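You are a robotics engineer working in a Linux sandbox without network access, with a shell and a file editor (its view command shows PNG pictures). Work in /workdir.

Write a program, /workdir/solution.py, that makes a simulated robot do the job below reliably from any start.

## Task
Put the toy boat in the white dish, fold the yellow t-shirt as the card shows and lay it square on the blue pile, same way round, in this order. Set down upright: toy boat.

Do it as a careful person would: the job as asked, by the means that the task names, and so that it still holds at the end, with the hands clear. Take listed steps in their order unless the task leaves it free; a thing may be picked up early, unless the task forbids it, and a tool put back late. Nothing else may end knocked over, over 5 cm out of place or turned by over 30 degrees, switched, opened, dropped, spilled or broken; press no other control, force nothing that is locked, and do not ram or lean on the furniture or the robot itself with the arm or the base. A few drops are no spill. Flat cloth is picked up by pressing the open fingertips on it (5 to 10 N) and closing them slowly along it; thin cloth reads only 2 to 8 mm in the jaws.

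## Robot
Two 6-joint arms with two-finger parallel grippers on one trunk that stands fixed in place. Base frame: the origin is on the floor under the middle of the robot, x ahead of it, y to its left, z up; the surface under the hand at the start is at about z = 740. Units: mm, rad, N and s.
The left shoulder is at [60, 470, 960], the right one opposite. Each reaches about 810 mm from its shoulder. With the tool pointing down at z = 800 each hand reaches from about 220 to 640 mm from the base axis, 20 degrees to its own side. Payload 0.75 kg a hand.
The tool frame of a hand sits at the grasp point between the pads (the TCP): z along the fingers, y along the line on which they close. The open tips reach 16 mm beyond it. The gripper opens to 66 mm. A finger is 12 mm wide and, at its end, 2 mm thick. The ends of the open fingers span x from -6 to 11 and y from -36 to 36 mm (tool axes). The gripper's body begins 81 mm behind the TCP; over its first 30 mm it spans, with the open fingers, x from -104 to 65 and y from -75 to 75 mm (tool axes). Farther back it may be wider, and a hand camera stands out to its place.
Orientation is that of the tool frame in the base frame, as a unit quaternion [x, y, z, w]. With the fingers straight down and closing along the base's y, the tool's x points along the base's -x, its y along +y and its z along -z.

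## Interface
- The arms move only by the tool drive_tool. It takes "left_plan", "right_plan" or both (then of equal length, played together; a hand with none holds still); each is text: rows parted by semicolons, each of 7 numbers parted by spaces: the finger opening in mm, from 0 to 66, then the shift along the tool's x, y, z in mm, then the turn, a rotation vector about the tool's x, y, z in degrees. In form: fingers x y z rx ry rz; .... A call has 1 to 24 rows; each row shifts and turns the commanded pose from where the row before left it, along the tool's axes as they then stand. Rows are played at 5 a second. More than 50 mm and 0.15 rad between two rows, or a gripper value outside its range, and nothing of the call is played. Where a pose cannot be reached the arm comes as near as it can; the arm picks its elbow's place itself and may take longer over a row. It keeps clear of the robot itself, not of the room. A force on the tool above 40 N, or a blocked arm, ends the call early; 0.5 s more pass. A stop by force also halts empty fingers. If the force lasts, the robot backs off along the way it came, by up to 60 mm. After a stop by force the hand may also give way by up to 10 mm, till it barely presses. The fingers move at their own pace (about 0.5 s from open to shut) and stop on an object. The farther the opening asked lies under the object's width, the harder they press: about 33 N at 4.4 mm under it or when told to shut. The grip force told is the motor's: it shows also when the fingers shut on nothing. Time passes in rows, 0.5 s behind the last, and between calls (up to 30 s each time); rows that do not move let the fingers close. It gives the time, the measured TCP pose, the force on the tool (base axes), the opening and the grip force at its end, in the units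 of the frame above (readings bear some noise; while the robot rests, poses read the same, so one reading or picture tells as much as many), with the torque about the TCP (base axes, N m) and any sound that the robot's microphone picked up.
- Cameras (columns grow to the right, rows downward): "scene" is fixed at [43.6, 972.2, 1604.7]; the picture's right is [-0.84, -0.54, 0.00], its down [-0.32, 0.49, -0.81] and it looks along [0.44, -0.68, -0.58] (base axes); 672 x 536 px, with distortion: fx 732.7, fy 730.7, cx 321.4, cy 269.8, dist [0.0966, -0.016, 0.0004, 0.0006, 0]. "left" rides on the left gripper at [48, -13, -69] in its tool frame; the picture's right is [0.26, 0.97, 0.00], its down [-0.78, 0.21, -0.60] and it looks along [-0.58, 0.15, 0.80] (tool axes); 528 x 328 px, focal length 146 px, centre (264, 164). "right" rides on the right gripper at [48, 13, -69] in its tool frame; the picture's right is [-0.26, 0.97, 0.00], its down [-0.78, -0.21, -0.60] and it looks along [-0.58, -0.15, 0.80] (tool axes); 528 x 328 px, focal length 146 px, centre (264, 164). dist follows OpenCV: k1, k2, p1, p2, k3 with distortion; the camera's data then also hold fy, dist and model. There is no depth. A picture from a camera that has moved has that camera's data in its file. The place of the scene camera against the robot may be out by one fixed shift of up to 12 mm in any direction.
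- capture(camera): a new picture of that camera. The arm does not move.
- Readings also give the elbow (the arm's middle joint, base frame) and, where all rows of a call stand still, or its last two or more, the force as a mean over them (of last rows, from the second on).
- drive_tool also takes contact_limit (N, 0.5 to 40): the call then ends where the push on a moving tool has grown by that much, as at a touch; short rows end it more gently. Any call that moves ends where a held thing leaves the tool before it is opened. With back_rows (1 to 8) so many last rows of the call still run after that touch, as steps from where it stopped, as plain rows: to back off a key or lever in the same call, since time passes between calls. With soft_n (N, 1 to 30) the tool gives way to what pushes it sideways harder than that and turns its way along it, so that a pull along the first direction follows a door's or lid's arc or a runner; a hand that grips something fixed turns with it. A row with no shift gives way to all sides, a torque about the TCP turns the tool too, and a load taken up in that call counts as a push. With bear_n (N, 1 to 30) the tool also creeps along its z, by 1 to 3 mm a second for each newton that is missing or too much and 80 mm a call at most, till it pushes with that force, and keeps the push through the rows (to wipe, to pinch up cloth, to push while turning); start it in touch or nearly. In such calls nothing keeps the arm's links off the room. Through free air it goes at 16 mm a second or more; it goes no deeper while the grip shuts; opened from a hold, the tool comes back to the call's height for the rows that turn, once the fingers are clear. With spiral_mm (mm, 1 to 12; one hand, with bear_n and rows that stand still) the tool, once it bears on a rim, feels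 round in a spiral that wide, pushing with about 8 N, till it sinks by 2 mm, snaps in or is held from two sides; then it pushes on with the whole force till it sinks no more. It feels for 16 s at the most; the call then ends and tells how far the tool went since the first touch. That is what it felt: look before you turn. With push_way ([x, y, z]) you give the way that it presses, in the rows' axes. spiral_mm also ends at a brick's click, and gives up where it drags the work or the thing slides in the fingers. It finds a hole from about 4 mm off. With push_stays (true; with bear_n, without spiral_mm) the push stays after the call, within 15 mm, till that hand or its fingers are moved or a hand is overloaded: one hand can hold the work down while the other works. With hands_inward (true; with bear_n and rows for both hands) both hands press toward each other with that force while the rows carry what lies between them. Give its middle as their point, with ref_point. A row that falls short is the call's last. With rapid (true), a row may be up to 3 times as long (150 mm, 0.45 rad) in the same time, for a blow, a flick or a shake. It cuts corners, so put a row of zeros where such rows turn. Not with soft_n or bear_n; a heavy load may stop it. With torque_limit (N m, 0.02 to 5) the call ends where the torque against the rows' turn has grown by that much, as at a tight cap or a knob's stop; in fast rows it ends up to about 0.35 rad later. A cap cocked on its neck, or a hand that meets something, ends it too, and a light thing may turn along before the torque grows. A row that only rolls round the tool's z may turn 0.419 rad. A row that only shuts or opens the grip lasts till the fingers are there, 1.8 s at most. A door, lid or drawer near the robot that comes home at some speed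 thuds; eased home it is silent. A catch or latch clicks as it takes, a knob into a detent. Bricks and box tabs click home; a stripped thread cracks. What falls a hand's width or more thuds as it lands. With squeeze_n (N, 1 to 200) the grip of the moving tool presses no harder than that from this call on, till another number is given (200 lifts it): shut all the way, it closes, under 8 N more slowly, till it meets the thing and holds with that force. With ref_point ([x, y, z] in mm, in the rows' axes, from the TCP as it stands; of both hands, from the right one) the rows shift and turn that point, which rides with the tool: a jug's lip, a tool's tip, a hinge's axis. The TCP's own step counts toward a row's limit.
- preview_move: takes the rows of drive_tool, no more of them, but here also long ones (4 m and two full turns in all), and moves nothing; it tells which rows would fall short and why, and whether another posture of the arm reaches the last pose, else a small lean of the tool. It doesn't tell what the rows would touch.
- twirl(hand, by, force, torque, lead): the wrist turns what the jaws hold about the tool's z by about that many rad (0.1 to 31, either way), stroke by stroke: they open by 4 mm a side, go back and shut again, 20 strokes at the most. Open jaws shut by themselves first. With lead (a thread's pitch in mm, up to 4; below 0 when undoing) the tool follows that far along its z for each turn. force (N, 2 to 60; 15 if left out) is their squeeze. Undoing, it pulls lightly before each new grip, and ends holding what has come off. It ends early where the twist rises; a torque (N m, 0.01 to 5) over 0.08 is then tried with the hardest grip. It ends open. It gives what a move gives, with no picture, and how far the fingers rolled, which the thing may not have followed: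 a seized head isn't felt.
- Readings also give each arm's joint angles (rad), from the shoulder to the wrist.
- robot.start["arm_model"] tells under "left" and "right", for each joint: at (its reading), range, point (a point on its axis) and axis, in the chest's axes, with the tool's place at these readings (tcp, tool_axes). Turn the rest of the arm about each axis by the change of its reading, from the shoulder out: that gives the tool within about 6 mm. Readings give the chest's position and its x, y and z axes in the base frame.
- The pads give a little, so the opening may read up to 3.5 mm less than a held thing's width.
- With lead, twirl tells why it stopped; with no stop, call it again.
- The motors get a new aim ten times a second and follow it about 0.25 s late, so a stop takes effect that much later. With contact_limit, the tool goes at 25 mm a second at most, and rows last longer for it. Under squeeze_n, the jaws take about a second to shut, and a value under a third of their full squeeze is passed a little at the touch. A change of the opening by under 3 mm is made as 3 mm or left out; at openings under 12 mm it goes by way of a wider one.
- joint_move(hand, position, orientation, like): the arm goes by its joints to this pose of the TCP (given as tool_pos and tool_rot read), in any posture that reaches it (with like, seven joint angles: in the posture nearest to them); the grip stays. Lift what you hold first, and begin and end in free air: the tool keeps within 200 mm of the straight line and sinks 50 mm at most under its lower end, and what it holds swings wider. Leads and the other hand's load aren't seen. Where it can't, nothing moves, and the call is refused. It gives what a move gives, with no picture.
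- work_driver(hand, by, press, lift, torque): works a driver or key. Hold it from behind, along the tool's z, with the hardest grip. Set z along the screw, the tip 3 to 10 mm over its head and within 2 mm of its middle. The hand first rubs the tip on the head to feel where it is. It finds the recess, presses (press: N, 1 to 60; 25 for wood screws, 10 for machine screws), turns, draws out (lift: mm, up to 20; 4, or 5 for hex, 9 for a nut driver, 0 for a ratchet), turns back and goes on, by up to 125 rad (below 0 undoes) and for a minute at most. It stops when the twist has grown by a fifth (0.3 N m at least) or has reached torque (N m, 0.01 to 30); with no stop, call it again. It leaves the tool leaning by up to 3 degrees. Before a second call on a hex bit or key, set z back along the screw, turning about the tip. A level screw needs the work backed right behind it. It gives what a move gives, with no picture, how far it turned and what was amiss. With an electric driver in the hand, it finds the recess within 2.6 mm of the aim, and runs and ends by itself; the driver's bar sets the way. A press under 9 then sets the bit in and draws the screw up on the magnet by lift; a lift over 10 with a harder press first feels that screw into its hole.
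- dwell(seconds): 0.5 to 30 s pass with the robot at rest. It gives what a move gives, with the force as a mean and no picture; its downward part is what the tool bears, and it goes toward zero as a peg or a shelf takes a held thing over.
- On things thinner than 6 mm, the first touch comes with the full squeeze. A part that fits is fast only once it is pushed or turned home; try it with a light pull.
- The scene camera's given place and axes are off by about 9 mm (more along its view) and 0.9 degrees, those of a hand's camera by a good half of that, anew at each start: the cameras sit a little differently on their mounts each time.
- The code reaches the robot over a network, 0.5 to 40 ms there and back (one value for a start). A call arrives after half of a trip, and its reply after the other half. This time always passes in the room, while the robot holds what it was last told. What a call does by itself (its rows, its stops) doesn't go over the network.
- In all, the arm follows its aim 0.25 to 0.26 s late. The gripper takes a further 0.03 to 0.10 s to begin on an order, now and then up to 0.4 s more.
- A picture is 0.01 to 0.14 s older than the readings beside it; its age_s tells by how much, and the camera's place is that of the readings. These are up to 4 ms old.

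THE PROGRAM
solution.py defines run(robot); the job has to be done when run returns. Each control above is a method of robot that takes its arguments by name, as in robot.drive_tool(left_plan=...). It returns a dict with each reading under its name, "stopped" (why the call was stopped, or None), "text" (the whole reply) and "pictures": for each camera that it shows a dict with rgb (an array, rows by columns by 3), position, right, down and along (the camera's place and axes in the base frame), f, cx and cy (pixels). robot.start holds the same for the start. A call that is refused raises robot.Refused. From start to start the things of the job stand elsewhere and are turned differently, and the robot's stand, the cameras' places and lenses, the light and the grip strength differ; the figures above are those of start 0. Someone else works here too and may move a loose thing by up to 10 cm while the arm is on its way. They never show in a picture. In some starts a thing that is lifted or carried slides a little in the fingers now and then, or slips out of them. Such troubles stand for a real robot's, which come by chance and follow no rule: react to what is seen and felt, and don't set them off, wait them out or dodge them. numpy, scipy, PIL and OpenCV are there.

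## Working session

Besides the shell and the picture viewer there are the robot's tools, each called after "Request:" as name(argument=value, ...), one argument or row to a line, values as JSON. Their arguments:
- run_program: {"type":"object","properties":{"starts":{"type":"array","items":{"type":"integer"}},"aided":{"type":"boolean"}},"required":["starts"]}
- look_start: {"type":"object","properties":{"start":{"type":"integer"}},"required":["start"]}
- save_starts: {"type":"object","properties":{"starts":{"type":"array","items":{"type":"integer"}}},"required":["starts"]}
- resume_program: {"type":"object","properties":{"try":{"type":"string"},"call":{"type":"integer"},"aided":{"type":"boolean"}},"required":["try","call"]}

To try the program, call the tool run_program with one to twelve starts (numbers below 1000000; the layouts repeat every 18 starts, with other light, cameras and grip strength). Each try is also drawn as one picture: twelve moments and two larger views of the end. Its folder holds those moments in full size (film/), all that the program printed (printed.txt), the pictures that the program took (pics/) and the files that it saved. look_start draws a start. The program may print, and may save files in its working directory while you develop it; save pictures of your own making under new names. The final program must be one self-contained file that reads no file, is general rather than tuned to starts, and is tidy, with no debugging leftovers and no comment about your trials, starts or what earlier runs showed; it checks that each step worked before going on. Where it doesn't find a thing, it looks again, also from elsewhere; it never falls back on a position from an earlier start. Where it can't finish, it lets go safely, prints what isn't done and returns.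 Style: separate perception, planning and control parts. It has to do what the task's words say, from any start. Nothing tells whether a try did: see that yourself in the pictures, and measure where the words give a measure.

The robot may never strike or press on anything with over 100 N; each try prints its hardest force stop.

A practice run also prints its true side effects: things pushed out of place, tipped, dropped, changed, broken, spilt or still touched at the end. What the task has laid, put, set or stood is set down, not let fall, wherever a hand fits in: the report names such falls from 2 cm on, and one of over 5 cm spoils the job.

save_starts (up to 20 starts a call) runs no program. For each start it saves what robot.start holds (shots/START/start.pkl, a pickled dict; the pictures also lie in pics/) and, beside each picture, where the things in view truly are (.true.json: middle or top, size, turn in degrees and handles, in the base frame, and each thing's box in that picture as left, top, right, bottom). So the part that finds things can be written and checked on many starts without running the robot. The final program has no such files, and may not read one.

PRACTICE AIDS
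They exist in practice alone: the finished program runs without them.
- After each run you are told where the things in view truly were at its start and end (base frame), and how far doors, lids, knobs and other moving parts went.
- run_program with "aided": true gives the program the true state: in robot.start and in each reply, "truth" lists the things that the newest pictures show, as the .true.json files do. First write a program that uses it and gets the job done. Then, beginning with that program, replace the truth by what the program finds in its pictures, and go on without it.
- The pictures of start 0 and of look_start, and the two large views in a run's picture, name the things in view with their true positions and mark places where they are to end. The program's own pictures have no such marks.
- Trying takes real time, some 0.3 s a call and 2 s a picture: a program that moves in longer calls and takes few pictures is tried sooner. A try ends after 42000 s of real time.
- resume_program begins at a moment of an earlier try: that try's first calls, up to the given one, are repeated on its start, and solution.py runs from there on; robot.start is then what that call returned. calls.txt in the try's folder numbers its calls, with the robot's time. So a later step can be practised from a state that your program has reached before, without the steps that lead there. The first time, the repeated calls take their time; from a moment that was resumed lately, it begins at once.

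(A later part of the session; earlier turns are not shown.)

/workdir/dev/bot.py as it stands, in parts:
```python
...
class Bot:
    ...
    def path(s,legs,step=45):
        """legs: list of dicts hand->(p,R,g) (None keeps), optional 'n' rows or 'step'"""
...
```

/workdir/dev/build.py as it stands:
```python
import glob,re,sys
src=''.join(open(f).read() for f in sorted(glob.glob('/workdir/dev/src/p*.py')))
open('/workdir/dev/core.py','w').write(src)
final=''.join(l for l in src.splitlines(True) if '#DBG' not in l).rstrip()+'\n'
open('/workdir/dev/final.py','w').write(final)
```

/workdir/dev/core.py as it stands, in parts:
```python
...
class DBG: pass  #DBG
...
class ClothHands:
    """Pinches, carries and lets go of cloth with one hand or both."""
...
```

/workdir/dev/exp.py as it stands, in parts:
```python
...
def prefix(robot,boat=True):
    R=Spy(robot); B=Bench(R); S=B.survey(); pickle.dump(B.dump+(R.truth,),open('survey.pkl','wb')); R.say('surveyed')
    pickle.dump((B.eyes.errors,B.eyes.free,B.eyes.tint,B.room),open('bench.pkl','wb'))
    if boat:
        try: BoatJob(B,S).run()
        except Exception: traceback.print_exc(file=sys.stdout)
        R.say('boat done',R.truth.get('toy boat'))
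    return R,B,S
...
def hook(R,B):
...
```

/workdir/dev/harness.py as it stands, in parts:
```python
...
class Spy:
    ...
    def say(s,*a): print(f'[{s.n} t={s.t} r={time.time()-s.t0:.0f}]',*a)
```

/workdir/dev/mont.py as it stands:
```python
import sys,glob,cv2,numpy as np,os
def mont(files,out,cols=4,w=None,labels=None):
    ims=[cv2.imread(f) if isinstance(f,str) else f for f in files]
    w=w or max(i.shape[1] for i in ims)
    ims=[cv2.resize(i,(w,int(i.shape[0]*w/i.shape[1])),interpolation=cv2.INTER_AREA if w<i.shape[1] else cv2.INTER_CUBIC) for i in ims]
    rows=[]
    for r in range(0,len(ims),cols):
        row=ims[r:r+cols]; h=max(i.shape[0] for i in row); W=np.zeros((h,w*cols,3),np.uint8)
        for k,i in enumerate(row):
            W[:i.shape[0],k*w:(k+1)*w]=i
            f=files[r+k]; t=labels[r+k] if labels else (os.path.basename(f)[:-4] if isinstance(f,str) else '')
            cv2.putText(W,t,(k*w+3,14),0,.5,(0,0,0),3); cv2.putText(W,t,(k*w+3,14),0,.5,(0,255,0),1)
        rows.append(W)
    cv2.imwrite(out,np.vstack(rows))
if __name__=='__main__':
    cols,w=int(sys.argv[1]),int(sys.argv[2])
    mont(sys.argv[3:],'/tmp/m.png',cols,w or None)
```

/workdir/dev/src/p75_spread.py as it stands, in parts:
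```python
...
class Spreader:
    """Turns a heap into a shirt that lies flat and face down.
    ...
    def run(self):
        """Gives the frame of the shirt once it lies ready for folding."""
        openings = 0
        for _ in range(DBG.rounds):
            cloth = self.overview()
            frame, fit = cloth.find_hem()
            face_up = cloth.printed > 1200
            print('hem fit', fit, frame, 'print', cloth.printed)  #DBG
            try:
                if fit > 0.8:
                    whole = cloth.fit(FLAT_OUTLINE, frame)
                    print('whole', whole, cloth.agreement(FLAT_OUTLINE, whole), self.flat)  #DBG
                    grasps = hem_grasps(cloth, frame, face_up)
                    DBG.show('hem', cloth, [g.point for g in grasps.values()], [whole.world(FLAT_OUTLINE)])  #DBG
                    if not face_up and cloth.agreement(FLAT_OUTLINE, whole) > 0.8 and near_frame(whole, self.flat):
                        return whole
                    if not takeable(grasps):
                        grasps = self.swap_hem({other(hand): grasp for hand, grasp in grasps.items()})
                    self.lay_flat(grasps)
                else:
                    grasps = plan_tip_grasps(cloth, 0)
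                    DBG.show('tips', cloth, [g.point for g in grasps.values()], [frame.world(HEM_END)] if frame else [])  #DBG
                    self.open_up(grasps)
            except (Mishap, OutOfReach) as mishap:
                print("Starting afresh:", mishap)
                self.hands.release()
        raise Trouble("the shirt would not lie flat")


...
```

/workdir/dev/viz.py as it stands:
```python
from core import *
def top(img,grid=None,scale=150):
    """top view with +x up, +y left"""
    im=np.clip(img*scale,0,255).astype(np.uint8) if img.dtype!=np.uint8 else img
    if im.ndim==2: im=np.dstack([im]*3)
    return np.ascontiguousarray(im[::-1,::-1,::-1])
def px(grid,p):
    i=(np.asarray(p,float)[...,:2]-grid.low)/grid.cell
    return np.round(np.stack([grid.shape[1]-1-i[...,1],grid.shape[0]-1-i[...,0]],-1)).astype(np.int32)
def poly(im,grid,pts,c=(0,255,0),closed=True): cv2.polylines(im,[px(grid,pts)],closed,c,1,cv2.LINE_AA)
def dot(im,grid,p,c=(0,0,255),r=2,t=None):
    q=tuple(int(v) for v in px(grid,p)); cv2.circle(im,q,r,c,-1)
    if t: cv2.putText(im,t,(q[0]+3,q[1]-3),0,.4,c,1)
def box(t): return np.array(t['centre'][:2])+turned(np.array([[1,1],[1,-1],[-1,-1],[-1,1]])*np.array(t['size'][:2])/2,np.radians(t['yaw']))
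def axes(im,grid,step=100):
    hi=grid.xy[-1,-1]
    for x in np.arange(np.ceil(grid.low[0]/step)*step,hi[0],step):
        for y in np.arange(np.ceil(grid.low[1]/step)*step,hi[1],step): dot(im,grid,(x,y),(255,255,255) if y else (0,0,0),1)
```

```bash
cd /workdir/dev; cat src/p60_job.py; cat fold1.py; cat harness.py; cat o.sh; cat mm.py
```

```text
# ======================================================================================
# The job: looking round
# ======================================================================================

# x, distance to the hand's own side, z, then yaw, lean and its azimuth in degrees inward
SURVEY_VIEWS = [(330, 170, 1090, 0, 8, 0), (400, 170, 1090, 10, 35, 10), (340, 160, 960, -30, 35, -5),
                (460, 190, 970, 45, 25, 50), (400, 320, 1100, 55, 35, 60), (310, 290, 990, 85, 25, 40),
                (400, 350, 950, 15, 35, 45), (340, 410, 1110, 0, 15, 0), (450, 250, 1060, -25, 25, 10),
                (250, 170, 1070, 10, 0, 0)]


def survey_pose(hand, view):
    x, side, z, *angles = view
    yaw, lean, toward = np.radians(angles)
    return Pose(np.array([x, -MIRROR[hand] * side, z], float),
                tool_axes(MIRROR[hand] * yaw, lean, MIRROR[hand] * toward))


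def parked(hand):
    return survey_pose(hand, (330, 370, 1000, 15, 0, 0))


class Bench:
    """The robot at its table: arms, cameras and what stands where."""

    def __init__(self, robot):
        self.arms = Arms(robot)
        self.eyes = self.room = None
        self.busy = set()

    def survey(self):
        """Calibrates arms and cameras on a round of pictures, and finds the things in them."""
        arms, shots = self.arms, []
        for hand in HANDS:
            arms.anchor(hand, survey_pose(hand, SURVEY_VIEWS[0]))
        for view in SURVEY_VIEWS:
            arms.go({hand: survey_pose(hand, view) for hand in HANDS})
            shots += [arms.capture(hand) for hand in HANDS]
        matches = Matches(shots)
        errors, agreeing = calibrate(matches)
        if agreeing < 200:
            raise Trouble("the pictures don't agree well enough to calibrate the arms")
        arms.set_offsets({hand: errors[hand][:6] for hand in HANDS})
        self.eyes = Eyes(arms, shots, errors)
        self.dump = (shots, errors, matches.points())  #DBG
        pile_z = TABLE_Z + 35
        table, card, pile = find_table(shots), find_card(matches.points()), find_pile(shots, pile_z)
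        self.room = Room(table, card, pile, pile_z, find_dish(shots, BENCH, [card, pile]))
        return shots

    def travel(self, poses, grips={}):
        """Takes empty hands to new poses, high enough over the things; the other hand makes room."""
        arms, poses = self.arms, dict(poses)
        for hand in list(poses):
            if other(hand) not in set(poses) | self.busy and norm(arms.goal[other(hand)].p - poses[hand].p) < 420:
                poses[other(hand)] = parked(other(hand))
        for hand in arms.adrift & set(poses):
            arms.move(Leg({hand: moved(arms.goal[hand], UP * max(TABLE_Z + 150 - arms.goal[hand].p[2], 0))}))
            arms.anchor(hand, arms.goal[hand])
        try:
            self._hop(poses, grips)
        except OutOfReach:
            self._hop({hand: parked(hand) for hand in poses}, {})
            self._hop(poses, grips)

    def _hop(self, poses, grips):
        arms, legs = self.arms, []
        for share in (0.15, 0.85):
            via = {}
            for hand, pose in poses.items():
                between = blend(arms.goal[hand], pose, share)
                floor = TABLE_Z + min(125, 30 + 0.6 * norm((pose.p - arms.goal[hand].p)[:2]))
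                via[hand] = moved(between, UP * max(floor - between.p[2], 0))
            legs.append(Leg(via, grips if share > 0.5 else {}, TRAVEL_STEP))
        arms.move(*legs, Leg(poses, step=40), Leg())

    def look(self, targets, distance, yaw=None):
        """One picture for each hand and its target."""
        self.travel({hand: view_pose(hand, target, distance, yaw) for hand, target in targets.items()},
                    {hand: OPEN for hand in targets})
        return [self.eyes.shoot(hand) for hand in targets]


TRAVEL_STEP = 75.0


def nearest_hand(point):
    return min(HANDS, key=lambda hand: norm(point[:2] - SHOULDER[hand][:2]))


# ======================================================================================
# The job: the boat
# ======================================================================================

class BoatJob:
    def __init__(self, bench, shots):
        self.bench, self.arms = bench, bench.arms
        self.shirt = find_yellow(shots, bench.room, TABLE_Z + 25)
        self.boat = find_boat(shots, BENCH, DECK_Z)

    def look_at_boat(self, hand, near):
        shots = self.bench.look({hand: at_height(near, DECK_Z)}, 220)
        return find_boat(shots, Grid.around(near, 150, 1.25), DECK_Z)

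    def carry(self, plan):
        hand, arms = plan.hand, self.arms
        rise = {name: UP * 20 * abs(pose.R[2, 1]) for name, pose in (("take", plan.take), ("stand", plan.stand))}
        take, stand = moved(plan.take, rise["take"]), moved(plan.stand, rise["stand"])
        self.bench.travel({hand: moved(take, UP * 40)}, {hand: 52.0})
        arms.move(Leg({hand: moved(take, UP * 6)}, step=20))
        arms.settle([hand])
        arms.move(Leg({hand: take}), Leg(grips={hand: SHUT}), squeeze_n=20)
        print('grip', arms.opening[hand], arms.tip(hand) - tip_of(take))  #DBG
        if arms.opening[hand] < 12:
            arms.move(Leg(grips={hand: OPEN}), Leg({hand: moved(take, UP * 80)}), squeeze_n=200)
            return False
        route = low_route(tip_of(take)[:2], tip_of(stand)[:2], obstacle_heights(self.bench.room, self.shirt))
        legs = []
        for share, (x, y, lift) in zip(np.linspace(0, 1, len(route)), route):
            legs.append(Leg({hand: tip_pose([x, y, TABLE_Z + 8 + lift], blend(take, stand, share).R)}, step=35))
        held = arms.move(*legs, Leg({hand: moved(stand, UP * 12)}, step=20))
        if held:
            arms.settle([hand])
            arms.move(Leg({hand: moved(stand, -UP * 2)}, step=7), Leg())
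            print('down', arms.opening[hand], arms.tip(hand) - tip_of(stand), arms.force[hand])  #DBG
        arms.move(Leg(grips={hand: 46.0}), Leg(), Leg({hand: moved(arms.goal[hand], UP * 70)}, step=25), squeeze_n=200)
        return held

    def run(self):
        near = self.boat.centre
        for _ in range(8):
            room = self.bench.room
            boat = self.look_at_boat(nearest_hand(near), near)
            print('boat', boat)  #DBG
            if room.dish.distance(boat.corners()).max() < -3:
                return
            plan = plan_boat(room, self.shirt, boat)
            self.carry(plan)
            near = self.arms.tip(plan.hand)[:2]
        raise Trouble("the boat is not in the dish")


from exp import *
HALF=91.
class Fold:
    def __init__(s,R,B,C,F): s.R,s.B,s.C,s.A,s.F=R,B,C,B.arms,F
    def W(s,u,v,z=None):
        p=s.F.world(V(u,v)); return p if z is None else at_height(p,z)
    def D(s,u,v): return at_height(turned(V(u,v),s.F.yaw),0)
    def look(s,tag,outline=None,us=(70,320),z=750):
        S=[]
        for u in us: S+=s.B.look({'right':s.W(u,0,745.)},400,s.F.yaw)
        s.cl=Cloth(S,s.B.room,z); s.cl.z=z
        if outline is not None: s.F=s.cl.fit(outline,s.F)
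        s.uv=s.F.local(s.cl.points); rows=[(u,s.uv[np.abs(s.uv[:,0]-u)<4,1]) for u in range(40,440,40)]
        s.R.say('frame',s.F.centre,np.degrees(s.F.yaw).round(1),' '.join('%d:%d/%d'%(u,v.max(),v.min()) for u,v in rows if len(v)),'len',s.uv[np.abs(s.uv[:,1])<60,0].max().round())
        show(s.R,tag,s.cl,S,s.B,lines=[s.F.world(traced([(0,v),(432,v)])) for v in(-HALF,HALF)]+([s.F.world(outline)] if outline is not None else []))
    def lay(s,grasps,drag,slope=1.0):
        C,A=s.C,s.A; C.pinch(grasps); t=C.tips(); w=norm(t['left']-t['right'])/2+3; mid=(t['left']+t['right'])/2
        T=lambda u,z:{'left':s.W(u,w,z),'right':s.W(u,-w,z)}
        A.move(C.leg({h:t[h]+V(-30,0,50) for h in t},25),C.leg(T(150,1100),40,{'left':s.F.yaw-0.9,'right':s.F.yaw+0.3}),C.leg(T(10-drag,1205),36),C.leg(T(-10-drag,1190),12))
        s.R.say('hang',A.tip('left'),A.tip('right'))
        A.move(C.leg(T(-5-drag,1170),20),C.leg(T(365-drag,780),36),C.leg(T(390,765),25),C.leg(T(415,747),20))
        C.release(opening=24,away={'left':s.D(8,8),'right':s.D(8,-8)})
    def sleeve(s,k,u=120):
        v=k*s.uv[np.abs(s.uv[:,0]-u)<8,1]; return V(u,k*(v.max()-12))
    def corner(s,k):
        return s.F.local(s.cl.farthest(s.D(1,k)[:2],band=26))
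    def flap(s,moves,shift=None):
        C=s.C; s.R.say('flap',moves)
        ok=C.pinch({h:(s.W(*a),s.F.yaw+np.pi/2) for h,(a,b,_) in moves.items()})
        if shift is not None:
            t=C.tips(); s.A.move(C.leg({h:t[h]+V(*shift,20) for h in t},14)); s.F=s.F._replace(centre=s.F.centre+shift)
        s.A.move(*arc(C,{h:s.W(*b) for h,(a,b,_) in moves.items()},{h:m[2] for h,m in moves.items()},zend=753))
        C.release(opening=24,away={h:s.D(0,10*np.sign(b[1]-a[1])) for h,(a,b,_) in moves.items()})
    def right(s):
        left=np.vstack([COLLAR,SHOULDER_SEAM,SIDE_SEAM,HEM[HEM[:,1]>-60]])
        a=s.corner(-1); s.flap({'right':(a,V(a[0]-15,-2*HALF-a[1]-12),42)}); s.look('r1',left)
        a=s.sleeve(-1); s.flap({'right':(a,V(a[0]-8,-2*HALF-a[1]-20),0.72*(-a[1]-HALF))}); s.look('r2',left)
    def left(s):
        a,b=s.sleeve(1),s.corner(1); shift=V(0,0)
        while norm(s.W(65,75)+shift-SHOULDER['left'][:2])>700: shift[1]+=5
        s.R.say('shift',shift)
        s.flap({'right':(a,V(a[0],2*HALF-a[1]+16),0.72*(a[1]-HALF)),'left':(b,V(b[0],2*HALF-b[1]+10),42)},shift)
        s.look('l',STRIP)
    def hem(s,peak=150,end=(55,790)):
        C,A=s.C,s.A; a,b=s.corner(1),s.corner(-1); s.R.say('hem',a,b)
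        C.pinch({'left':(s.W(*a),s.F.yaw),'right':(s.W(*b),s.F.yaw+np.pi/2)},opening=40)
        w=(a[1]-b[1])/2; T=lambda u,z:{'left':s.W(u,w,z),'right':s.W(u,-w,z)}; u0=(a[0]+b[0])/2; u1=end[0]
        A.move(C.leg(T(u0-15,770),15),C.leg(T(u0-150,740+peak),25),C.leg(T(u1+130,740+peak),25)); scene(s.R,'mid')
        A.move(C.leg(T(u1+15,end[1]+15),25),C.leg(T(*end),12))
        C.release(opening=24,away={'left':s.D(-8,0),'right':s.D(-8,0)})
        s.look('h',us=(70,),z=760); scene(s.R,'h')
STRIP=np.vstack([COLLAR,HEM[np.abs(HEM[:,1])<60]]+[traced([(60,v),(400,v)],20) for v in(-HALF,HALF)])
class Move(Fold):
    def box(s,tag,z=762,hand='right',p=None,yaw=None):
        p=s.W(60,0,745.) if p is None else at_height(p,z)
        S=s.B.look({hand:p},400,s.F.yaw if yaw is None else yaw); s.cl=Cloth(S,s.B.room,z); s.cl.z=z
        b=Box.around(CLOTH.xy[CLOTH.opened(CLOTH.closed(CLOTH.opened(s.cl.yellow,3)&(norm(CLOTH.xy-p[:2])<260),40),40)])
        k=int(np.round(wrap(s.F.yaw-b.yaw)/(np.pi/2))); b=Box(b.centre,wrap(b.yaw+k*np.pi/2),b.size[::-1] if k%2 else b.size)
        s.F=Frame(b.world(V(-b.size[0]/2,0)),b.yaw); s.b=b; s.R.say('box',b)
        show(s.R,tag,s.cl,S,s.B,lines=[traced(np.vstack([q.corners(),q.corners()[:1]])) for q in(b,s.B.room.pile)])
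    def drag(s,shift):
        C=s.C; p=s.b.world(V(s.b.size[0]/2-14,0)); C.pinch({'right':(p,s.b.yaw)},opening=50)
        t=C.tips()['right']; s.A.move(C.leg({'right':t+V(0,0,10)},10),C.leg({'right':t+V(*shift,10)},16)); C.release(opening=36)
        s.F=s.F._replace(centre=s.F.centre+shift*0.7)
    def flip(s,start=20):
        C,A,b,P=s.C,s.A,s.b,s.B.room.pile; h='left'; L=b.size[0]+5
        p=b.world(V(b.size[0]/2-14,0)); C.pinch({h:(p,b.yaw)},opening=50); R0=A.goal[h].R; R1=rot_z(P.yaw-b.yaw)@R0; top=782
        at=lambda xy,z,R:{h:tip_pose(at_height(xy,z),R)}; G=lambda u:P.world(V(u,0)); end=-b.size[0]/2+14+6
        A.move(Leg(at(b.world(V(b.size[0]/2-25,0)),790,R0),step=17),Leg(at(b.world(V(0,0)),740+L,R0),step=25),Leg(at(b.world(V(-30,0)),top+L+35,R0),step=20))
        scene(s.R,'up')
        A.move(Leg(at(G(end+L+start),top+L+35,R1),step=30),Leg(rows=2)); scene(s.R,'over')
        A.move(Leg(at(G(end+L+start-8),top+L-5,R1),step=14),Leg(at(G(end+L*0.55),top+L*0.72,R1),step=20),Leg(at(G(end+25),top+55,R1),step=20),Leg(at(G(end),top+14,R1),step=14))
        s.R.say('laid',A.tip(h),A.opening[h]); scene(s.R,'laid')
        C.release(opening=50,away={h:at_height(direction(P.yaw)*-12,0)})
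        s.F=Frame(P.centre,P.yaw); s.box('pile',800,'left',P.centre-V(45,0),P.yaw); s.B.travel({h:parked(h) if 0 else moved(parked(h),V(0,-300,150))}); scene(s.R,'end')

    def pair(s,mid,yaw,w,z,lean=0.35):
        out={}
        for h,k in(('left',1),('right',-1)):
            tip=at_height(mid+k*w*left_of(direction(yaw)),z); y=yaw-k*np.pi/2
            for l in np.arange(lean,1.0,0.02):
                q=tip_pose(tip,tool_axes(y,l))
                if reachable(h,q): break
            else: q=tip_pose(tip,tool_axes(y,lean))
            out[h]=q
        return out
    def flip2(s,off=0,start=25):
        C,A,b,P=s.C,s.A,s.b,s.B.room.pile; L=b.size[0]+5; w=b.size[1]/2-16; top=782
        U=lambda u:b.world(V(u,0)); e=b.size[0]/2-14
        C.pinch(s.pair(U(e),b.yaw,w,740),opening=50); w+=5
        G=lambda u:P.world(V(u,-off)); end=-b.size[0]/2+14+6
        A.move(Leg(s.pair(U(e-10),b.yaw,w,790),step=17),Leg(s.pair(U(0),b.yaw,w,740+L-20),step=25),Leg(s.pair(U(-30),b.yaw,w,top+L+30),step=20))
        scene(s.R,'up')
        A.move(Leg(s.pair(G(end+L+start),P.yaw,w,top+L+30),step=30),Leg(rows=2)); scene(s.R,'over')
        A.move(Leg(s.pair(G(end+L+start-8),P.yaw,w,top+L-10),step=14),Leg(s.pair(G(end+L*0.55),P.yaw,w,top+L*0.66),step=20),Leg(s.pair(G(end+25),P.yaw,w,top+50),step=20),Leg(s.pair(G(end),P.yaw,w,top+14),step=14))
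        s.R.say('laid',A.tip('left'),A.tip('right'),A.opening)
        C.release(opening=50,away={h:at_height(direction(P.yaw)*-6,0) for h in HANDS})
        s.F=Frame(P.centre,P.yaw); s.box('pile',795,'left',G(-45),P.yaw); scene(s.R,'flipped')
    def slide(s):
        C,b,P=s.C,s.b,s.B.room.pile; d=P.centre+V(6,0)-b.centre
        C.pinch({'left':(b.world(V(0,b.size[1]/2-18)),b.yaw+np.pi/2)},opening=50,z=784)
        t=C.tips()['left']; s.A.move(C.leg({'left':t+V(0,0,12)},10),C.leg({'left':t+V(*d,12)},14)); C.release(opening=44)
        s.box('slid',795,'left',P.centre-V(45,0),P.yaw); s.B.travel({'left':moved(parked('left'),V(0,-300,150))}); scene(s.R,'end')
import re,os,sys,time,pickle,json
os.environ['OMP_NUM_THREADS']=os.environ['OPENBLAS_NUM_THREADS']='1'
import numpy as np, cv2
cv2.setNumThreads(1)
np.set_printoptions(precision=1,suppress=True,linewidth=220)
class Spy:
    def __init__(s,robot):
        s._r=robot; s.start=robot.start; s.Refused=robot.Refused; s.n=0; s.t0=time.time(); s.t=robot.start.get('time_s',0)
        s.truth={}; s._truth(robot.start); s.f=open('calls.log','w',buffering=1); s.limit=1e9; s.tx=open('texts.log','w',buffering=1)
        sys.stdout=open('out.txt','w',buffering=1)
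        s.no=int(os.getcwd().split('start')[-1].split('_')[0])
    def _truth(s,r):
        seen=set()
        for t in r.get('truth',[]):
            k=t['name']+('_top' if 'top' in t else '')
            if k=='folded blue t-shirt' and t['centre'][2]<760: continue
            s.truth[k]=t
    def __getattr__(s,name):
        f=getattr(s._r,name)
        def g(**kw):
            if time.time()-s.t0>s.limit: raise SystemExit
            r=f(**kw); s.n+=1; s._truth(r); s.t=r.get('time_s',s.t); s.last=r
            s.f.write(json.dumps(dict(n=s.n,name=name,real=round(time.time()-s.t0,1),kw=kw,r={k:v for k,v in r.items() if k not in('pictures','text','truth')},shirt=s.truth.get('yellow t-shirt') if name=='capture' else None))+'\n')
            if name!='capture': s.tx.write(f'{s.n} {name} '+' '.join(k for k in kw if 'plan' not in k)+' | '+' / '.join(l for l in r.get('text','').split('\n') if not re.match(r'(left|right|chest|time_s|truth)[_ :]',l))[:600]+'\n')
            if r.get('stopped'): s.say('STOPPED',r['stopped'])
            return r
        return g
    def say(s,*a): print(f'[{s.n} t={s.t} r={time.time()-s.t0:.0f}]',*a)
#!/bin/bash
for d in "$@"; do echo "== $d"; sed 's/array//g; s/np.float64//g; s/[()]//g; s/  */ /g' /workdir/runs/$d/out.txt | cut -c1-${W:-230} | grep -v "${X:-^boat\|^grip\|^down}"; done
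import sys,cv2,glob,os
sys.path.insert(0,'/workdir/dev')
from mont import mont
cols,w,x0=int(sys.argv[1]),int(sys.argv[2]),int(sys.argv[3]); fs=[];ims=[]
for a in sys.argv[4:]:
    for f in sorted(glob.glob('/workdir/runs/'+a),key=lambda f:(os.path.dirname(f),os.path.getmtime(f))):
        im=cv2.imread(f); n=os.path.basename(f)
        im=im[:,x0:] if n.startswith('m_') else im[100:480,250:672] if n.startswith('v_') else im
        ims.append(im); fs.append(f.split('runs/')[1].replace('start','s').replace('.png',''))
mont(ims,'/tmp/m.png',cols,w,fs)
```

```bash
cd /workdir; sed -i 's/grasps = plan_tip_grasps(cloth, 0)/grasps = plan_tip_grasps(cloth, 0)/' dev/src/p75_spread.py; python3 dev/build.py; cat > solution.py <<'E'
import sys; sys.path.insert(0,'/workdir/dev')
from exp import *
def run(robot):
    R,B,S=prefix(robot); hook(R,B); C=ClothHands(B); DBG.rounds=4
    try: R.say('RESULT',Spreader(B,C).run())
    except Exception: traceback.print_exc(file=sys.stdout)
    R.say('end')
E
```

```text
(no output)
```

Request:
run_program(
  starts=[0,1,2,3,4,7,11,14],
  aided=true,
)

```text
start 0: the program ran to its end; ended at 234 s after 163 calls; force stops 0; side effects: child tee is still touched; picture: runs/022_start0/film.png
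truly, at the start (base frame, mm): toy boat middle [544.0, -12.0, 757.0], turned -153.0 degrees; white dish top [562.0, 216.0, 745.0], turned -91.0 degrees; yellow t-shirt middle [347.0, -12.0, 768.0], its own corners (two of the hem, then the upper outer ends) [[291.0, 22.0, 742.0], [296.0, -70.0, 742.0], [319.0, -104.0, 741.0], [326.0, 79.0, 741.0]], the middle of its top edge [439.0, -57.0, 742.0], 21% lying open; folded blue t-shirt middle [356.0, 272.0, 771.0], turned -77.0 degrees; folded blue t-shirt middle [358.0, 270.0, 750.0], turned -80.0 degrees; white dish middle [562.0, 216.0, 751.0], turned -91.0 degrees
truly, at the end (base frame, mm): toy boat middle [563.0, 216.0, 762.0], turned 153.0 degrees; white dish top [562.0, 216.0, 745.0], turned -91.0 degrees; yellow t-shirt middle [454.0, -103.0, 751.0], its own corners (two of the hem, then the upper outer ends) [[645.0, -190.0, 745.0], [456.0, -302.0, 743.0], [254.0, -216.0, 745.0], [551.0, 40.0, 752.0]], the middle of its top edge [342.0, -9.0, 743.0], 65% lying open; white dish middle [562.0, 216.0, 751.0], turned -91.0 degrees; folded blue t-shirt middle [356.0, 272.0, 771.0], turned -77.0 degrees; folded blue t-shirt middle [358.0, 270.0, 750.0], turned -80.0 degrees; folding card middle [876.0, 65.0, 872.0], turned -108.0 degrees

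start 1: the program ran to its end; ended at 211 s after 155 calls; force stops 0; side effects: none; picture: runs/022_start1/film.png
truly, at the start (base frame, mm): toy boat middle [510.0, -177.0, 757.0], turned 29.0 degrees; white dish top [571.0, 226.0, 745.0], turned -113.0 degrees; yellow t-shirt middle [418.0, -13.0, 768.0], its own corners (two of the hem, then the upper outer ends) [[352.0, -5.0, 742.0], [395.0, -87.0, 742.0], [429.0, -109.0, 741.0], [361.0, 61.0, 741.0]], the middle of its top edge [519.0, -17.0, 742.0], 20% lying open; folded blue t-shirt middle [344.0, 288.0, 771.0], turned -94.0 degrees; folded blue t-shirt middle [342.0, 276.0, 750.0], turned -96.0 degrees; white dish middle [571.0, 226.0, 751.0], turned -113.0 degrees
truly, at the end (base frame, mm): toy boat middle [574.0, 226.0, 762.0], turned -26.0 degrees; white dish top [571.0, 226.0, 745.0], turned -113.0 degrees; yellow t-shirt middle [315.0, -188.0, 748.0], its own corners (two of the hem, then the upper outer ends) [[180.0, 31.0, 742.0], [393.0, -24.0, 742.0], [364.0, -373.0, 741.0], [439.0, -106.0, 744.0]], the middle of its top edge [362.0, -353.0, 747.0], 54% lying open; folded blue t-shirt middle [342.0, 276.0, 750.0], turned -96.0 degrees; folded blue t-shirt middle [344.0, 288.0, 771.0], turned -94.0 degrees; white dish middle [571.0, 226.0, 751.0], turned -113.0 degrees

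start 2: the program ran to its end; ended at 173 s after 141 calls; force stops 0; side effects: none; picture: runs/022_start2/film.png
truly, at the start (base frame, mm): toy boat middle [470.0, -258.0, 757.0], turned 90.0 degrees; white dish top [627.0, 130.0, 745.0], turned -109.0 degrees; yellow t-shirt middle [367.0, -85.0, 768.0], its own corners (two of the hem, then the upper outer ends) [[309.0, -55.0, 742.0], [319.0, -146.0, 742.0], [343.0, -179.0, 741.0], [341.0, 5.0, 741.0]], the middle of its top edge [461.0, -126.0, 742.0], 20% lying open; folded blue t-shirt middle [360.0, 198.0, 771.0], turned -80.0 degrees; folded blue t-shirt middle [362.0, 196.0, 750.0], turned -82.0 degrees; white dish middle [627.0, 130.0, 751.0], turned -109.0 degrees
truly, at the end (base frame, mm): toy boat middle [631.0, 130.0, 762.0], turned 148.0 degrees; white dish top [627.0, 130.0, 745.0], turned -109.0 degrees; yellow t-shirt middle [413.0, -177.0, 744.0], its own corners (two of the hem, then the upper outer ends) [[510.0, 60.0, 749.0], [677.0, -183.0, 749.0], [441.0, -377.0, 741.0], [203.0, -42.0, 741.0]], the middle of its top edge [259.0, -291.0, 742.0], 94% lying open; folded blue t-shirt middle [360.0, 198.0, 771.0], turned -80.0 degrees; folded blue t-shirt middle [362.0, 196.0, 750.0], turned -82.0 degrees; white dish middle [627.0, 130.0, 751.0], turned -109.0 degrees

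start 3: the program ran to its end; ended at 107 s after 105 calls; force stops 0; side effects: none; picture: runs/022_start3/film.png
truly, at the start (base frame, mm): toy boat middle [537.0, -186.0, 757.0], turned 161.0 degrees; white dish top [529.0, 100.0, 745.0], turned -86.0 degrees; yellow t-shirt middle [341.0, -30.0, 768.0], its own corners (two of the hem, then the upper outer ends) [[278.0, -13.0, 742.0], [308.0, -100.0, 742.0], [338.0, -127.0, 741.0], [296.0, 52.0, 741.0]], the middle of its top edge [441.0, -49.0, 742.0], 20% lying open; folded blue t-shirt middle [320.0, 261.0, 771.0], turned -92.0 degrees; folded blue t-shirt middle [318.0, 251.0, 750.0], turned -94.0 degrees; white dish middle [529.0, 100.0, 751.0], turned -86.0 degrees; folding card middle [754.0, -13.0, 872.0], turned -83.0 degrees
truly, at the end (base frame, mm): toy boat middle [532.0, 97.0, 762.0], turned -38.0 degrees; white dish top [529.0, 100.0, 745.0], turned -86.0 degrees; yellow t-shirt middle [361.0, -229.0, 750.0], its own corners (two of the hem, then the upper outer ends) [[413.0, -24.0, 744.0], [533.0, -155.0, 742.0], [450.0, -363.0, 758.0], [274.0, -120.0, 758.0]], the middle of its top edge [321.0, -354.0, 750.0], 61% lying open; white dish middle [529.0, 100.0, 751.0], turned -86.0 degrees; folded blue t-shirt middle [320.0, 261.0, 771.0], turned -92.0 degrees; folded blue t-shirt middle [318.0, 251.0, 750.0], turned -94.0 degrees; folding card middle [754.0, -13.0, 872.0], turned -83.0 degrees

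start 4: the program ran to its end; ended at 88 s after 90 calls; force stops 0; side effects: child tee is still touched; picture: runs/022_start4/film.png
truly, at the start (base frame, mm): toy boat middle [478.0, -294.0, 757.0], turned 48.0 degrees; white dish top [644.0, -90.0, 745.0], turned -106.0 degrees; yellow t-shirt middle [288.0, -103.0, 768.0], its own corners (two of the hem, then the upper outer ends) [[265.0, -41.0, 742.0], [211.0, -115.0, 742.0], [207.0, -156.0, 741.0], [329.0, -19.0, 741.0]], the middle of its top edge [329.0, -196.0, 742.0], 21% lying open; folded blue t-shirt middle [547.0, 131.0, 771.0], turned -133.0 degrees; folded blue t-shirt middle [540.0, 125.0, 750.0], turned -136.0 degrees; folding card middle [712.0, -322.0, 872.0], turned -131.0 degrees; white dish middle [644.0, -90.0, 751.0], turned -106.0 degrees
truly, at the end (base frame, mm): toy boat middle [649.0, -85.0, 762.0], turned 16.0 degrees; white dish top [644.0, -90.0, 745.0], turned -106.0 degrees; yellow t-shirt middle [281.0, -154.0, 751.0], its own corners (two of the hem, then the upper outer ends) [[358.0, -39.0, 742.0], [482.0, -233.0, 742.0], [342.0, -255.0, 757.0], [267.0, -8.0, 752.0]], the middle of its top edge [223.0, -243.0, 757.0], 57% lying open; folded blue t-shirt middle [547.0, 131.0, 771.0], turned -133.0 degrees; folded blue t-shirt middle [540.0, 125.0, 750.0], turned -136.0 degrees; folding card middle [712.0, -322.0, 872.0], turned -131.0 degrees; white dish middle [644.0, -90.0, 751.0], turned -106.0 degrees

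start 7: the program ran to its end; ended at 171 s after 144 calls; force stops 0; side effects: none; picture: runs/022_start7/film.png
truly, at the start (base frame, mm): toy boat middle [415.0, -81.0, 757.0], turned -151.0 degrees; white dish top [664.0, 261.0, 745.0], turned -88.0 degrees; yellow t-shirt middle [339.0, 81.0, 768.0], its own corners (two of the hem, then the upper outer ends) [[286.0, 119.0, 742.0], [284.0, 27.0, 742.0], [303.0, -9.0, 741.0], [325.0, 173.0, 741.0]], the middle of its top edge [426.0, 29.0, 742.0], 21% lying open; folded blue t-shirt middle [396.0, 371.0, 771.0], turned -107.0 degrees; folded blue t-shirt middle [391.0, 363.0, 750.0], turned -110.0 degrees; white dish middle [664.0, 261.0, 751.0], turned -88.0 degrees
truly, at the end (base frame, mm): toy boat middle [663.0, 263.0, 762.0], turned 161.0 degrees; white dish top [664.0, 261.0, 745.0], turned -88.0 degrees; yellow t-shirt middle [417.0, -172.0, 745.0], its own corners (two of the hem, then the upper outer ends) [[519.0, 69.0, 741.0], [663.0, -186.0, 742.0], [401.0, -337.0, 741.0], [214.0, -32.0, 743.0]], the middle of its top edge [251.0, -273.0, 742.0], 91% lying open; white dish middle [664.0, 261.0, 751.0], turned -88.0 degrees; folded blue t-shirt middle [396.0, 371.0, 771.0], turned -107.0 degrees; folded blue t-shirt middle [391.0, 363.0, 750.0], turned -110.0 degrees; folding card middle [864.0, 109.0, 872.0], turned -85.0 degrees

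start 11: the program ran to its end; ended at 175 s after 136 calls; force stops 0; side effects: toy boat was dropped, not set down; picture: runs/022_start11/film.png
truly, at the start (base frame, mm): toy boat middle [503.0, -167.0, 757.0], turned 130.0 degrees; white dish top [570.0, 132.0, 745.0], turned -58.0 degrees; yellow t-shirt middle [413.0, 27.0, 768.0], its own corners (two of the hem, then the upper outer ends) [[348.0, 20.0, 742.0], [407.0, -50.0, 742.0], [445.0, -64.0, 741.0], [342.0, 87.0, 741.0]], the middle of its top edge [513.0, 45.0, 742.0], 20% lying open; folded blue t-shirt middle [347.0, 306.0, 771.0], turned -90.0 degrees; folded blue t-shirt middle [346.0, 297.0, 750.0], turned -93.0 degrees; white dish middle [570.0, 132.0, 751.0], turned -58.0 degrees
truly, at the end (base frame, mm): toy boat middle [460.0, -231.0, 757.0], turned 121.0 degrees; white dish top [571.0, 132.0, 745.0], turned -58.0 degrees; yellow t-shirt middle [420.0, 34.0, 761.0], its own corners (two of the hem, then the upper outer ends) [[349.0, 19.0, 742.0], [407.0, -48.0, 742.0], [485.0, -54.0, 741.0], [351.0, 85.0, 741.0]], the middle of its top edge [529.0, 33.0, 742.0], 23% lying open; white dish middle [571.0, 132.0, 751.0], turned -58.0 degrees; folded blue t-shirt middle [346.0, 297.0, 750.0], turned -93.0 degrees; folded blue t-shirt middle [347.0, 306.0, 771.0], turned -90.0 degrees; folding card middle [854.0, 78.0, 872.0], turned -79.0 degrees

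start 14: the program ran to its end; ended at 251 s after 187 calls; force stops 1, the hardest at 84 N; side effects: tee pile was pushed out of place; picture: runs/022_start14/film.png
truly, at the start (base frame, mm): toy boat middle [501.0, -267.0, 757.0], turned -68.0 degrees; white dish top [614.0, 88.0, 745.0], turned -115.0 degrees; yellow t-shirt middle [378.0, -110.0, 768.0], its own corners (two of the hem, then the upper outer ends) [[317.0, -84.0, 742.0], [335.0, -175.0, 742.0], [362.0, -205.0, 741.0], [344.0, -23.0, 741.0]], the middle of its top edge [474.0, -142.0, 742.0], 20% lying open; folded blue t-shirt middle [392.0, 160.0, 771.0], turned -91.0 degrees; folded blue t-shirt middle [391.0, 150.0, 750.0], turned -93.0 degrees
truly, at the end (base frame, mm): toy boat middle [614.0, 89.0, 762.0], turned 145.0 degrees; white dish top [614.0, 88.0, 745.0], turned -115.0 degrees; yellow t-shirt middle [390.0, -238.0, 749.0], its own corners (two of the hem, then the upper outer ends) [[526.0, -351.0, 742.0], [456.0, -458.0, 742.0], [420.0, -160.0, 761.0], [352.0, -130.0, 741.0]], the middle of its top edge [269.0, -128.0, 759.0], 58% lying open; folded blue t-shirt middle [371.0, 179.0, 771.0], turned -89.0 degrees; folded blue t-shirt middle [339.0, 208.0, 750.0], turned -113.0 degrees; white dish middle [614.0, 88.0, 751.0], turned -115.0 degrees
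```

```bash
cd /workdir; X='^boat\|^grip\|^down\|best_frame\|stretch [0-9]' W=200 dev/o.sh 022_start{0,1,2,3}
```

```text
== 022_start0
[32 t=22.9 r=50] surveyed
[61 t=63.4 r=228] boat done {'name': 'toy boat', 'centre': [563.0, 216.0, 762.0], 'size': [60.0, 28.0, 35.0], 'yaw': 153.0, 'tilt': 0, 'foot_top_z': [745.0, 780.0]}
hem fit 0.0 None print 508.0
[67 t=67.3 r=237] 01tips [[291.0, 22.0, 742.0], [296.0, -70.0, 742.0], [319.0, -104.0, 741.0], [326.0, 79.0, 741.0]] [439.0, -57.0, 742.0] 819.0
 shut 11.6 'left', 2.7, 29.5, [294.5, 80.1, 740. ], [ 0. , -0.3, 2.3] 'right', 6.5, 3.8, [438.8, -51. , 740. ], [0.2, 2.8, 5. ]
HANDS MEET [30, 30, 30, 30, 28, 26, 22, 19, 16, 9, 0, 0, 0, 21, 42, 63, 83, 102, 119]
Starting afresh: a move would make the hands meet
HANDS MEET [5, 0, 31, 40, 65, 124, 152, 177, 177]
hem fit 0.0 None print 300.0
[85 t=97.7 r=659] 02tips [[291.0, 23.0, 742.0], [293.0, -69.0, 742.0], [321.0, -106.0, 741.0], [331.0, 78.0, 741.0]] [428.0, -72.0, 743.0] 811.0
 shut 11.8 'left', 2.3, 27.4, [320.7, 94. , 740. ], [-0.6, -1. , 2.2] 'right', 7.8, 5.1, [431. , -74.7, 740. ], [0.5, 4.8, 5. ]
[100 t=126.5 r=972] stretch [[390.0, 34.0, 903.0], [431.0, -178.0, 831.0], [473.0, -247.0, 1004.0], [414.0, 51.0, 1162.0]] [512.0, -200.0, 1192.0] [ 409.9 60.5 1184.5] [ 502.3 -247.8 1189.2] [2.3, 2.9
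hem fit 0.9140625 Framecentre=[ 576.3, -345.1], yaw=-4.080747584020777 print 48.0
whole Framecentre=[ 309., -340.], yaw=-5.122442600807343 0.27586206896551724 Framecentre=[ 230., -250.], yaw=0.4886921905584123
[112 t=140.9 r=1083] 04hem [[442.0, 65.0, 742.0], [524.0, -145.0, 742.0], [425.0, -254.0, 741.0], [218.0, -72.0, 752.0]] [320.0, -277.0, 767.0] 779.0
 shut 2.4 'right', 3.0, 31.4, [206.2, -97.9, 740. ], [ 3.6, 5.8, 10.5] 'left', 2.3, 32.6, [437.7, 71. , 740. ], [ 2.6, -4.7, 1.6]
HANDS MEET [14, 0, 0, 40, 107, 141, 177, 177]
 shut 7.3 'left', 7.8, 3.7, [562.2, 5.4, 740. ], [ 3.8, -6.4, 9.6] 'right', 7.0, 3.3, [293.6, 14.9, 740. ], [1.9, 0.7, 6.1]
[141 t=193.7 r=1668] hem [[281.0, -387.0, 1190.0], [292.0, -364.0, 939.0], [206.0, -160.0, 806.0], [166.0, -140.0, 1181.0]] [183.0, -84.0, 1004.0] [ 167.2 -130.3 1188.7] [ 287.8 -374.5 1192.8] [4.8, 2
hem fit 0.8266239316239316 Framecentre=[ 253.9, -295.1], yaw=0.7138744217924449 print 12.0
whole Framecentre=[ 225.2, -133.1], yaw=0.16075594350916067 0.29310344827586204 Framecentre=[ 230., -250.], yaw=0.4886921905584123
[153 t=207.8 r=1836] 06hem [[682.0, -146.0, 742.0], [458.0, -300.0, 745.0], [236.0, -134.0, 742.0], [524.0, 55.0, 748.0]] [363.0, -13.0, 743.0] 785.0
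 shut 7.2 'left', 7.4, 4.3, [521.1, 75.8, 740. ], [ 4. , -3.7, 6.6] 'right', 1.7, 33.4, [ 656.6, -137.7, 740. ], [5.9, 3.5, 7.3]
[161 t=227.3 r=2124] hem [[311.0, -364.0, 1151.0], [307.0, -364.0, 1003.0], [190.0, -239.0, 812.0], [184.0, -146.0, 1185.0]] [138.0, -109.0, 986.0] [ 160.4 -127.5 1188.9] [ 292.6 -378.5 1189.6] [2.9, 
Traceback most recent call last:
 File "solution.py", line 5, in run
 try: R.say'RESULT',SpreaderB,C.run
 ~~~~~~~~~~~~~~~~~^^
 File "/workdir/dev/core.py", line 1436, in run
 raise Trouble"the shirt would not lie flat"
core.Trouble: the shirt would not lie flat
[163 t=234.2 r=2177] end
== 022_start1
[32 t=23.0 r=64] surveyed
[67 t=76.8 r=330] boat done {'name': 'toy boat', 'centre': [574.0, 226.0, 762.0], 'size': [60.0, 28.0, 35.0], 'yaw': -26.0, 'tilt': 0, 'foot_top_z': [745.0, 780.0]}
hem fit 0.0 None print 424.0
[73 t=80.9 r=338] 01tips [[349.0, -5.0, 742.0], [405.0, -79.0, 746.0], [443.0, -101.0, 741.0], [355.0, 61.0, 741.0]] [519.0, -14.0, 742.0] 832.0
 shut 7.4 'left', 2.2, 26.7, [324. , 49.9, 740. ], [-1.3, -1.1, 2.6] 'right', 7.4, 3.5, [520. , -10.1, 740. ], [2.3, 7.2, 7.2]
HANDS MEET [22, 14, 8, 1, 4, 8, 14, 15, 18, 23, 34, 51, 71, 87, 104, 122, 140]
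Starting afresh: a move would make the hands meet
HANDS MEET [1, 12, 37, 54, 108, 140, 177, 177]
hem fit 0.0 None print 244.0
[91 t=111.4 r=754] 02tips [[350.0, -6.0, 742.0], [402.0, -80.0, 746.0], [452.0, -99.0, 741.0], [357.0, 60.0, 741.0]] [521.0, -17.0, 743.0] 826.0
 shut 11.4 'left', 1.9, 27.1, [323.9, 47.6, 740. ], [-0.8, 0.5, 2.5] 'right', 7.0, 3.4, [526.2, -17.4, 740. ], [0.7, 6.1, 6.1]
HANDS MEET [27, 20, 14, 7, 10, 15, 20, 21, 24, 30, 40, 56, 75, 91, 109, 127, 146]
Starting afresh: a move would make the hands meet
HANDS MEET [5, 13, 38, 55, 108, 140, 177, 177]
hem fit 0.0 None print 224.0
[109 t=141.0 r=977] 03tips [[351.0, -5.0, 742.0], [402.0, -81.0, 746.0], [454.0, -98.0, 741.0], [358.0, 60.0, 741.0]] [522.0, -13.0, 743.0] 822.0
 shut 7.0 'left', 2.7, 27.2, [342.5, 74.5, 740. ], [ 1.3, -0.7, 6.1] 'right', 7.8, 4.4, [530.2, -13.4, 740. ], [0.7, 5.2, 6.1]
[120 t=162.3 r=1336] stretch [[440.0, -36.0, 981.0], [408.0, -20.0, 1023.0], [429.0, -157.0, 1021.0], [426.0, 25.0, 1155.0]] [501.0, -174.0, 1150.0] [ 427.9 31.7 1182.4] [ 474. -197.3 1189.8] [2.9, 4.
hem fit 0.0 None print 988.0
[132 t=176.5 r=1480] 05tips [[366.0, -23.0, 742.0], [305.0, -21.0, 744.0], [339.0, -151.0, 741.0], [236.0, -10.0, 764.0]] [308.0, -204.0, 751.0] 812.0
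 shut 6.6 'left', 4.6, 3.0, [348.8, -29.1, 740. ], [ 0.1, -8.6, 3.2] 'right', 6.2, 3.5, [ 244.6, -226. , 740. ], [-0.4, 1. , 3.7]
[153 t=204.3 r=1856] stretch [[415.0, 149.0, 1173.0], [428.0, -18.0, 989.0], [509.0, -331.0, 1076.0], [498.0, -78.0, 1019.0]] [534.0, -296.0, 1155.0] [ 408.8 161.9 1184.9] [ 505. -325.6 1194.9] [1.9, 
Traceback most recent call last:
 File "solution.py", line 5, in run
 try: R.say'RESULT',SpreaderB,C.run
 ~~~~~~~~~~~~~~~~~^^
 File "/workdir/dev/core.py", line 1436, in run
 raise Trouble"the shirt would not lie flat"
core.Trouble: the shirt would not lie flat
[155 t=211.2 r=1952] end
== 022_start2
[32 t=22.4 r=61] surveyed
[60 t=64.9 r=161] boat done {'name': 'toy boat', 'centre': [631.0, 130.0, 762.0], 'size': [60.0, 28.0, 35.0], 'yaw': 148.0, 'tilt': 0, 'foot_top_z': [745.0, 780.0]}
hem fit 0.0 None print 688.0
[66 t=68.8 r=171] 01tips [[309.0, -55.0, 742.0], [319.0, -146.0, 742.0], [343.0, -179.0, 741.0], [341.0, 5.0, 741.0]] [461.0, -126.0, 742.0] 813.0
 shut 7.0 'left', 2.3, 31.9, [313.1, -1.2, 740. ], [ 0.9, -0.4, 1.9] 'right', 6.6, 4.0, [ 460.4, -132.3, 740. ], [1.2, 3.5, 5.3]
[81 t=91.2 r=629] stretch [[373.0, -24.0, 920.0], [430.0, -195.0, 847.0], [492.0, -238.0, 997.0], [439.0, 2.0, 1130.0]] [533.0, -235.0, 1189.0] [ 401. 12.4 1179.7] [ 522.9 -274.5 1186.7] [2.3, 2.6]
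hem fit 0.42735042735042744 Framecentre=[126., -50.], yaw=-0.4546268874758105 print 0.0
[93 t=105.7 r=762] 03tips [[367.0, -36.0, 742.0], [538.0, -152.0, 742.0], [442.0, -289.0, 741.0], [283.0, -121.0, 768.0]] [363.0, -342.0, 761.0] 785.0
 shut 6.9 'left', 6.6, 4.4, [ 271.6, -178.3, 740. ], [ 4.9, -4.8, 7.7] 'right', 3.3, 32.8, [ 480.1, -283.6, 740. ], [-1. , 0.5, 4. ]
[109 t=129.8 r=1015] stretch [[407.0, 59.0, 974.0], [521.0, -189.0, 954.0], [554.0, -298.0, 1171.0], [403.0, 86.0, 1181.0]] [430.0, -164.0, 1169.0] [ 391.7 40.4 1186.3] [ 533.1 -306.8 1195.7] [4.3, 3.
hem fit 1.0 Framecentre=[ 52.4, -266.5], yaw=0.48973999828609116 print 0.0
whole Framecentre=[ 88. , -305.7], yaw=0.628010352603023 0.3275862068965517 Framecentre=[ 230., -274.], yaw=0.5410520681182421
[121 t=144.9 r=1196] 05hem [[361.0, 58.0, 742.0], [502.0, -205.0, 752.0], [364.0, -376.0, 746.0], [224.0, 8.0, 753.0]] [247.0, -236.0, 761.0] 782.0
 shut 2.2 'left', 2.6, 32.9, [354.6, 45.3, 740. ], [ 0.2, -2.3, 2.7] 'right', 3.3, 25.4, [ 485.4, -198.7, 740. ], [0.3, 2.2, 3.7]
[129 t=158.3 r=1377] hem [[156.0, -155.0, 1181.0], [305.0, -402.0, 1184.0], [326.0, -465.0, 866.0], [143.0, -105.0, 859.0]] [243.0, -320.0, 797.0] [ 150.3 -155.4 1177.9] [ 299. -397.7 1189.5] [2.6, 3.
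hem fit 1.0 Framecentre=[ 243.8, -297.8], yaw=0.6021401708003763 print 0.0
whole Framecentre=[ 243.7, -296.4], yaw=0.6011463021011509 1.0 Framecentre=[ 230., -274.], yaw=0.5410520681182421
[141 t=172.4 r=1486] 07hem [[510.0, 60.0, 749.0], [677.0, -183.0, 749.0], [441.0, -377.0, 741.0], [203.0, -42.0, 741.0]] [259.0, -291.0, 742.0] 772.0
[141 t=172.4 r=1486] RESULT Framecentre=[ 243.7, -296.4], yaw=0.6011463021011509
[141 t=172.4 r=1486] end
== 022_start3
[32 t=22.2 r=65] surveyed
[60 t=63.1 r=187] boat done {'name': 'toy boat', 'centre': [532.0, 97.0, 762.0], 'size': [60.0, 28.0, 35.0], 'yaw': -38.0, 'tilt': 0, 'foot_top_z': [745.0, 780.0]}
hem fit 0.0 None print 448.0
[66 t=66.8 r=195] 01tips [[278.0, -13.0, 742.0], [308.0, -100.0, 742.0], [338.0, -127.0, 741.0], [296.0, 52.0, 741.0]] [441.0, -49.0, 742.0] 813.0
 shut 2.4 'left', 2.4, 21.9, [259. , 34.5, 740. ], [-0.7, 1.7, 4. ] 'right', 4.4, 21.7, [433.2, -51.6, 740. ], [2.3, 5.2, 3.4]
[81 t=85.9 r=557] stretch [[404.0, -26.0, 923.0], [425.0, -229.0, 828.0], [534.0, -330.0, 1009.0], [422.0, -68.0, 1129.0]] [513.0, -322.0, 1196.0] [ 379.6 -36.6 1180.4] [ 506.1 -323.5 1193.6] [2.0, 4.
hem fit 0.9669444444444444 Framecentre=[ 640.9, -108.3], yaw=-2.741941634339995 print 0.0
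whole Framecentre=[ 542.7, -111.1], yaw=-2.623446617573986 0.3448275862068966 Framecentre=[ 200., -304.], yaw=0.4363323129985824
[93 t=99.3 r=700] 03hem [[413.0, -24.0, 744.0], [533.0, -155.0, 742.0], [450.0, -363.0, 758.0], [274.0, -120.0, 758.0]] [321.0, -354.0, 750.0] 780.0
Starting afresh: the cloth is out of reach
hem fit 0.9483493589743589 Framecentre=[ 641.7, -109.3], yaw=-2.743812633629462 print 0.0
whole Framecentre=[ 543.3, -112. ], yaw=-2.625567278796309 0.3448275862068966 Framecentre=[ 200., -304.], yaw=0.4363323129985824
[99 t=103.3 r=709] 04hem [[413.0, -24.0, 744.0], [533.0, -155.0, 742.0], [450.0, -363.0, 758.0], [274.0, -120.0, 758.0]] [321.0, -354.0, 750.0] 780.0
Starting afresh: the cloth is out of reach
hem fit 0.9297542735042734 Framecentre=[ 642.3, -111.7], yaw=-2.7494524424527667 print 0.0
whole Framecentre=[ 543.3, -111. ], yaw=-2.6276299019569342 0.33620689655172414 Framecentre=[ 200., -304.], yaw=0.4363323129985824
[105 t=107.4 r=717] 05hem [[413.0, -24.0, 744.0], [533.0, -155.0, 742.0], [450.0, -363.0, 758.0], [274.0, -120.0, 758.0]] [321.0, -354.0, 750.0] 780.0
Starting afresh: the cloth is out of reach
Traceback most recent call last:
 File "solution.py", line 5, in run
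 try: R.say'RESULT',SpreaderB,C.run
 ~~~~~~~~~~~~~~~~~^^
 File "/workdir/dev/core.py", line 1436, in run
 raise Trouble"the shirt would not lie flat"
core.Trouble: the shirt would not lie flat
[105 t=107.4 r=717] end
```

```bash
cd /workdir; python3 dev/mm.py 6 330 0 '022_start0/[mv]_*.png' '022_start1/[mv]_*.png'; ls runs/022_start0 runs/022_start1
```

```text
runs/022_start0:
bench.pkl
calls.log
calls.txt
film
film.png
m_01tips.png
m_02tips.png
m_04hem.png
m_06hem.png
out.txt
pics
printed.txt
s_01tips.pkl
s_02tips.pkl
s_04hem.pkl
s_06hem.pkl
solution.py
survey.pkl
texts.log
v_03stretch.png
v_05hem.png
v_07hem.png

runs/022_start1:
bench.pkl
calls.log
calls.txt
film
film.png
m_01tips.png
m_02tips.png
m_03tips.png
m_05tips.png
out.txt
pics
printed.txt
s_01tips.pkl
s_02tips.pkl
s_03tips.pkl
s_05tips.pkl
solution.py
survey.pkl
texts.log
v_04stretch.png
v_06stretch.png
```

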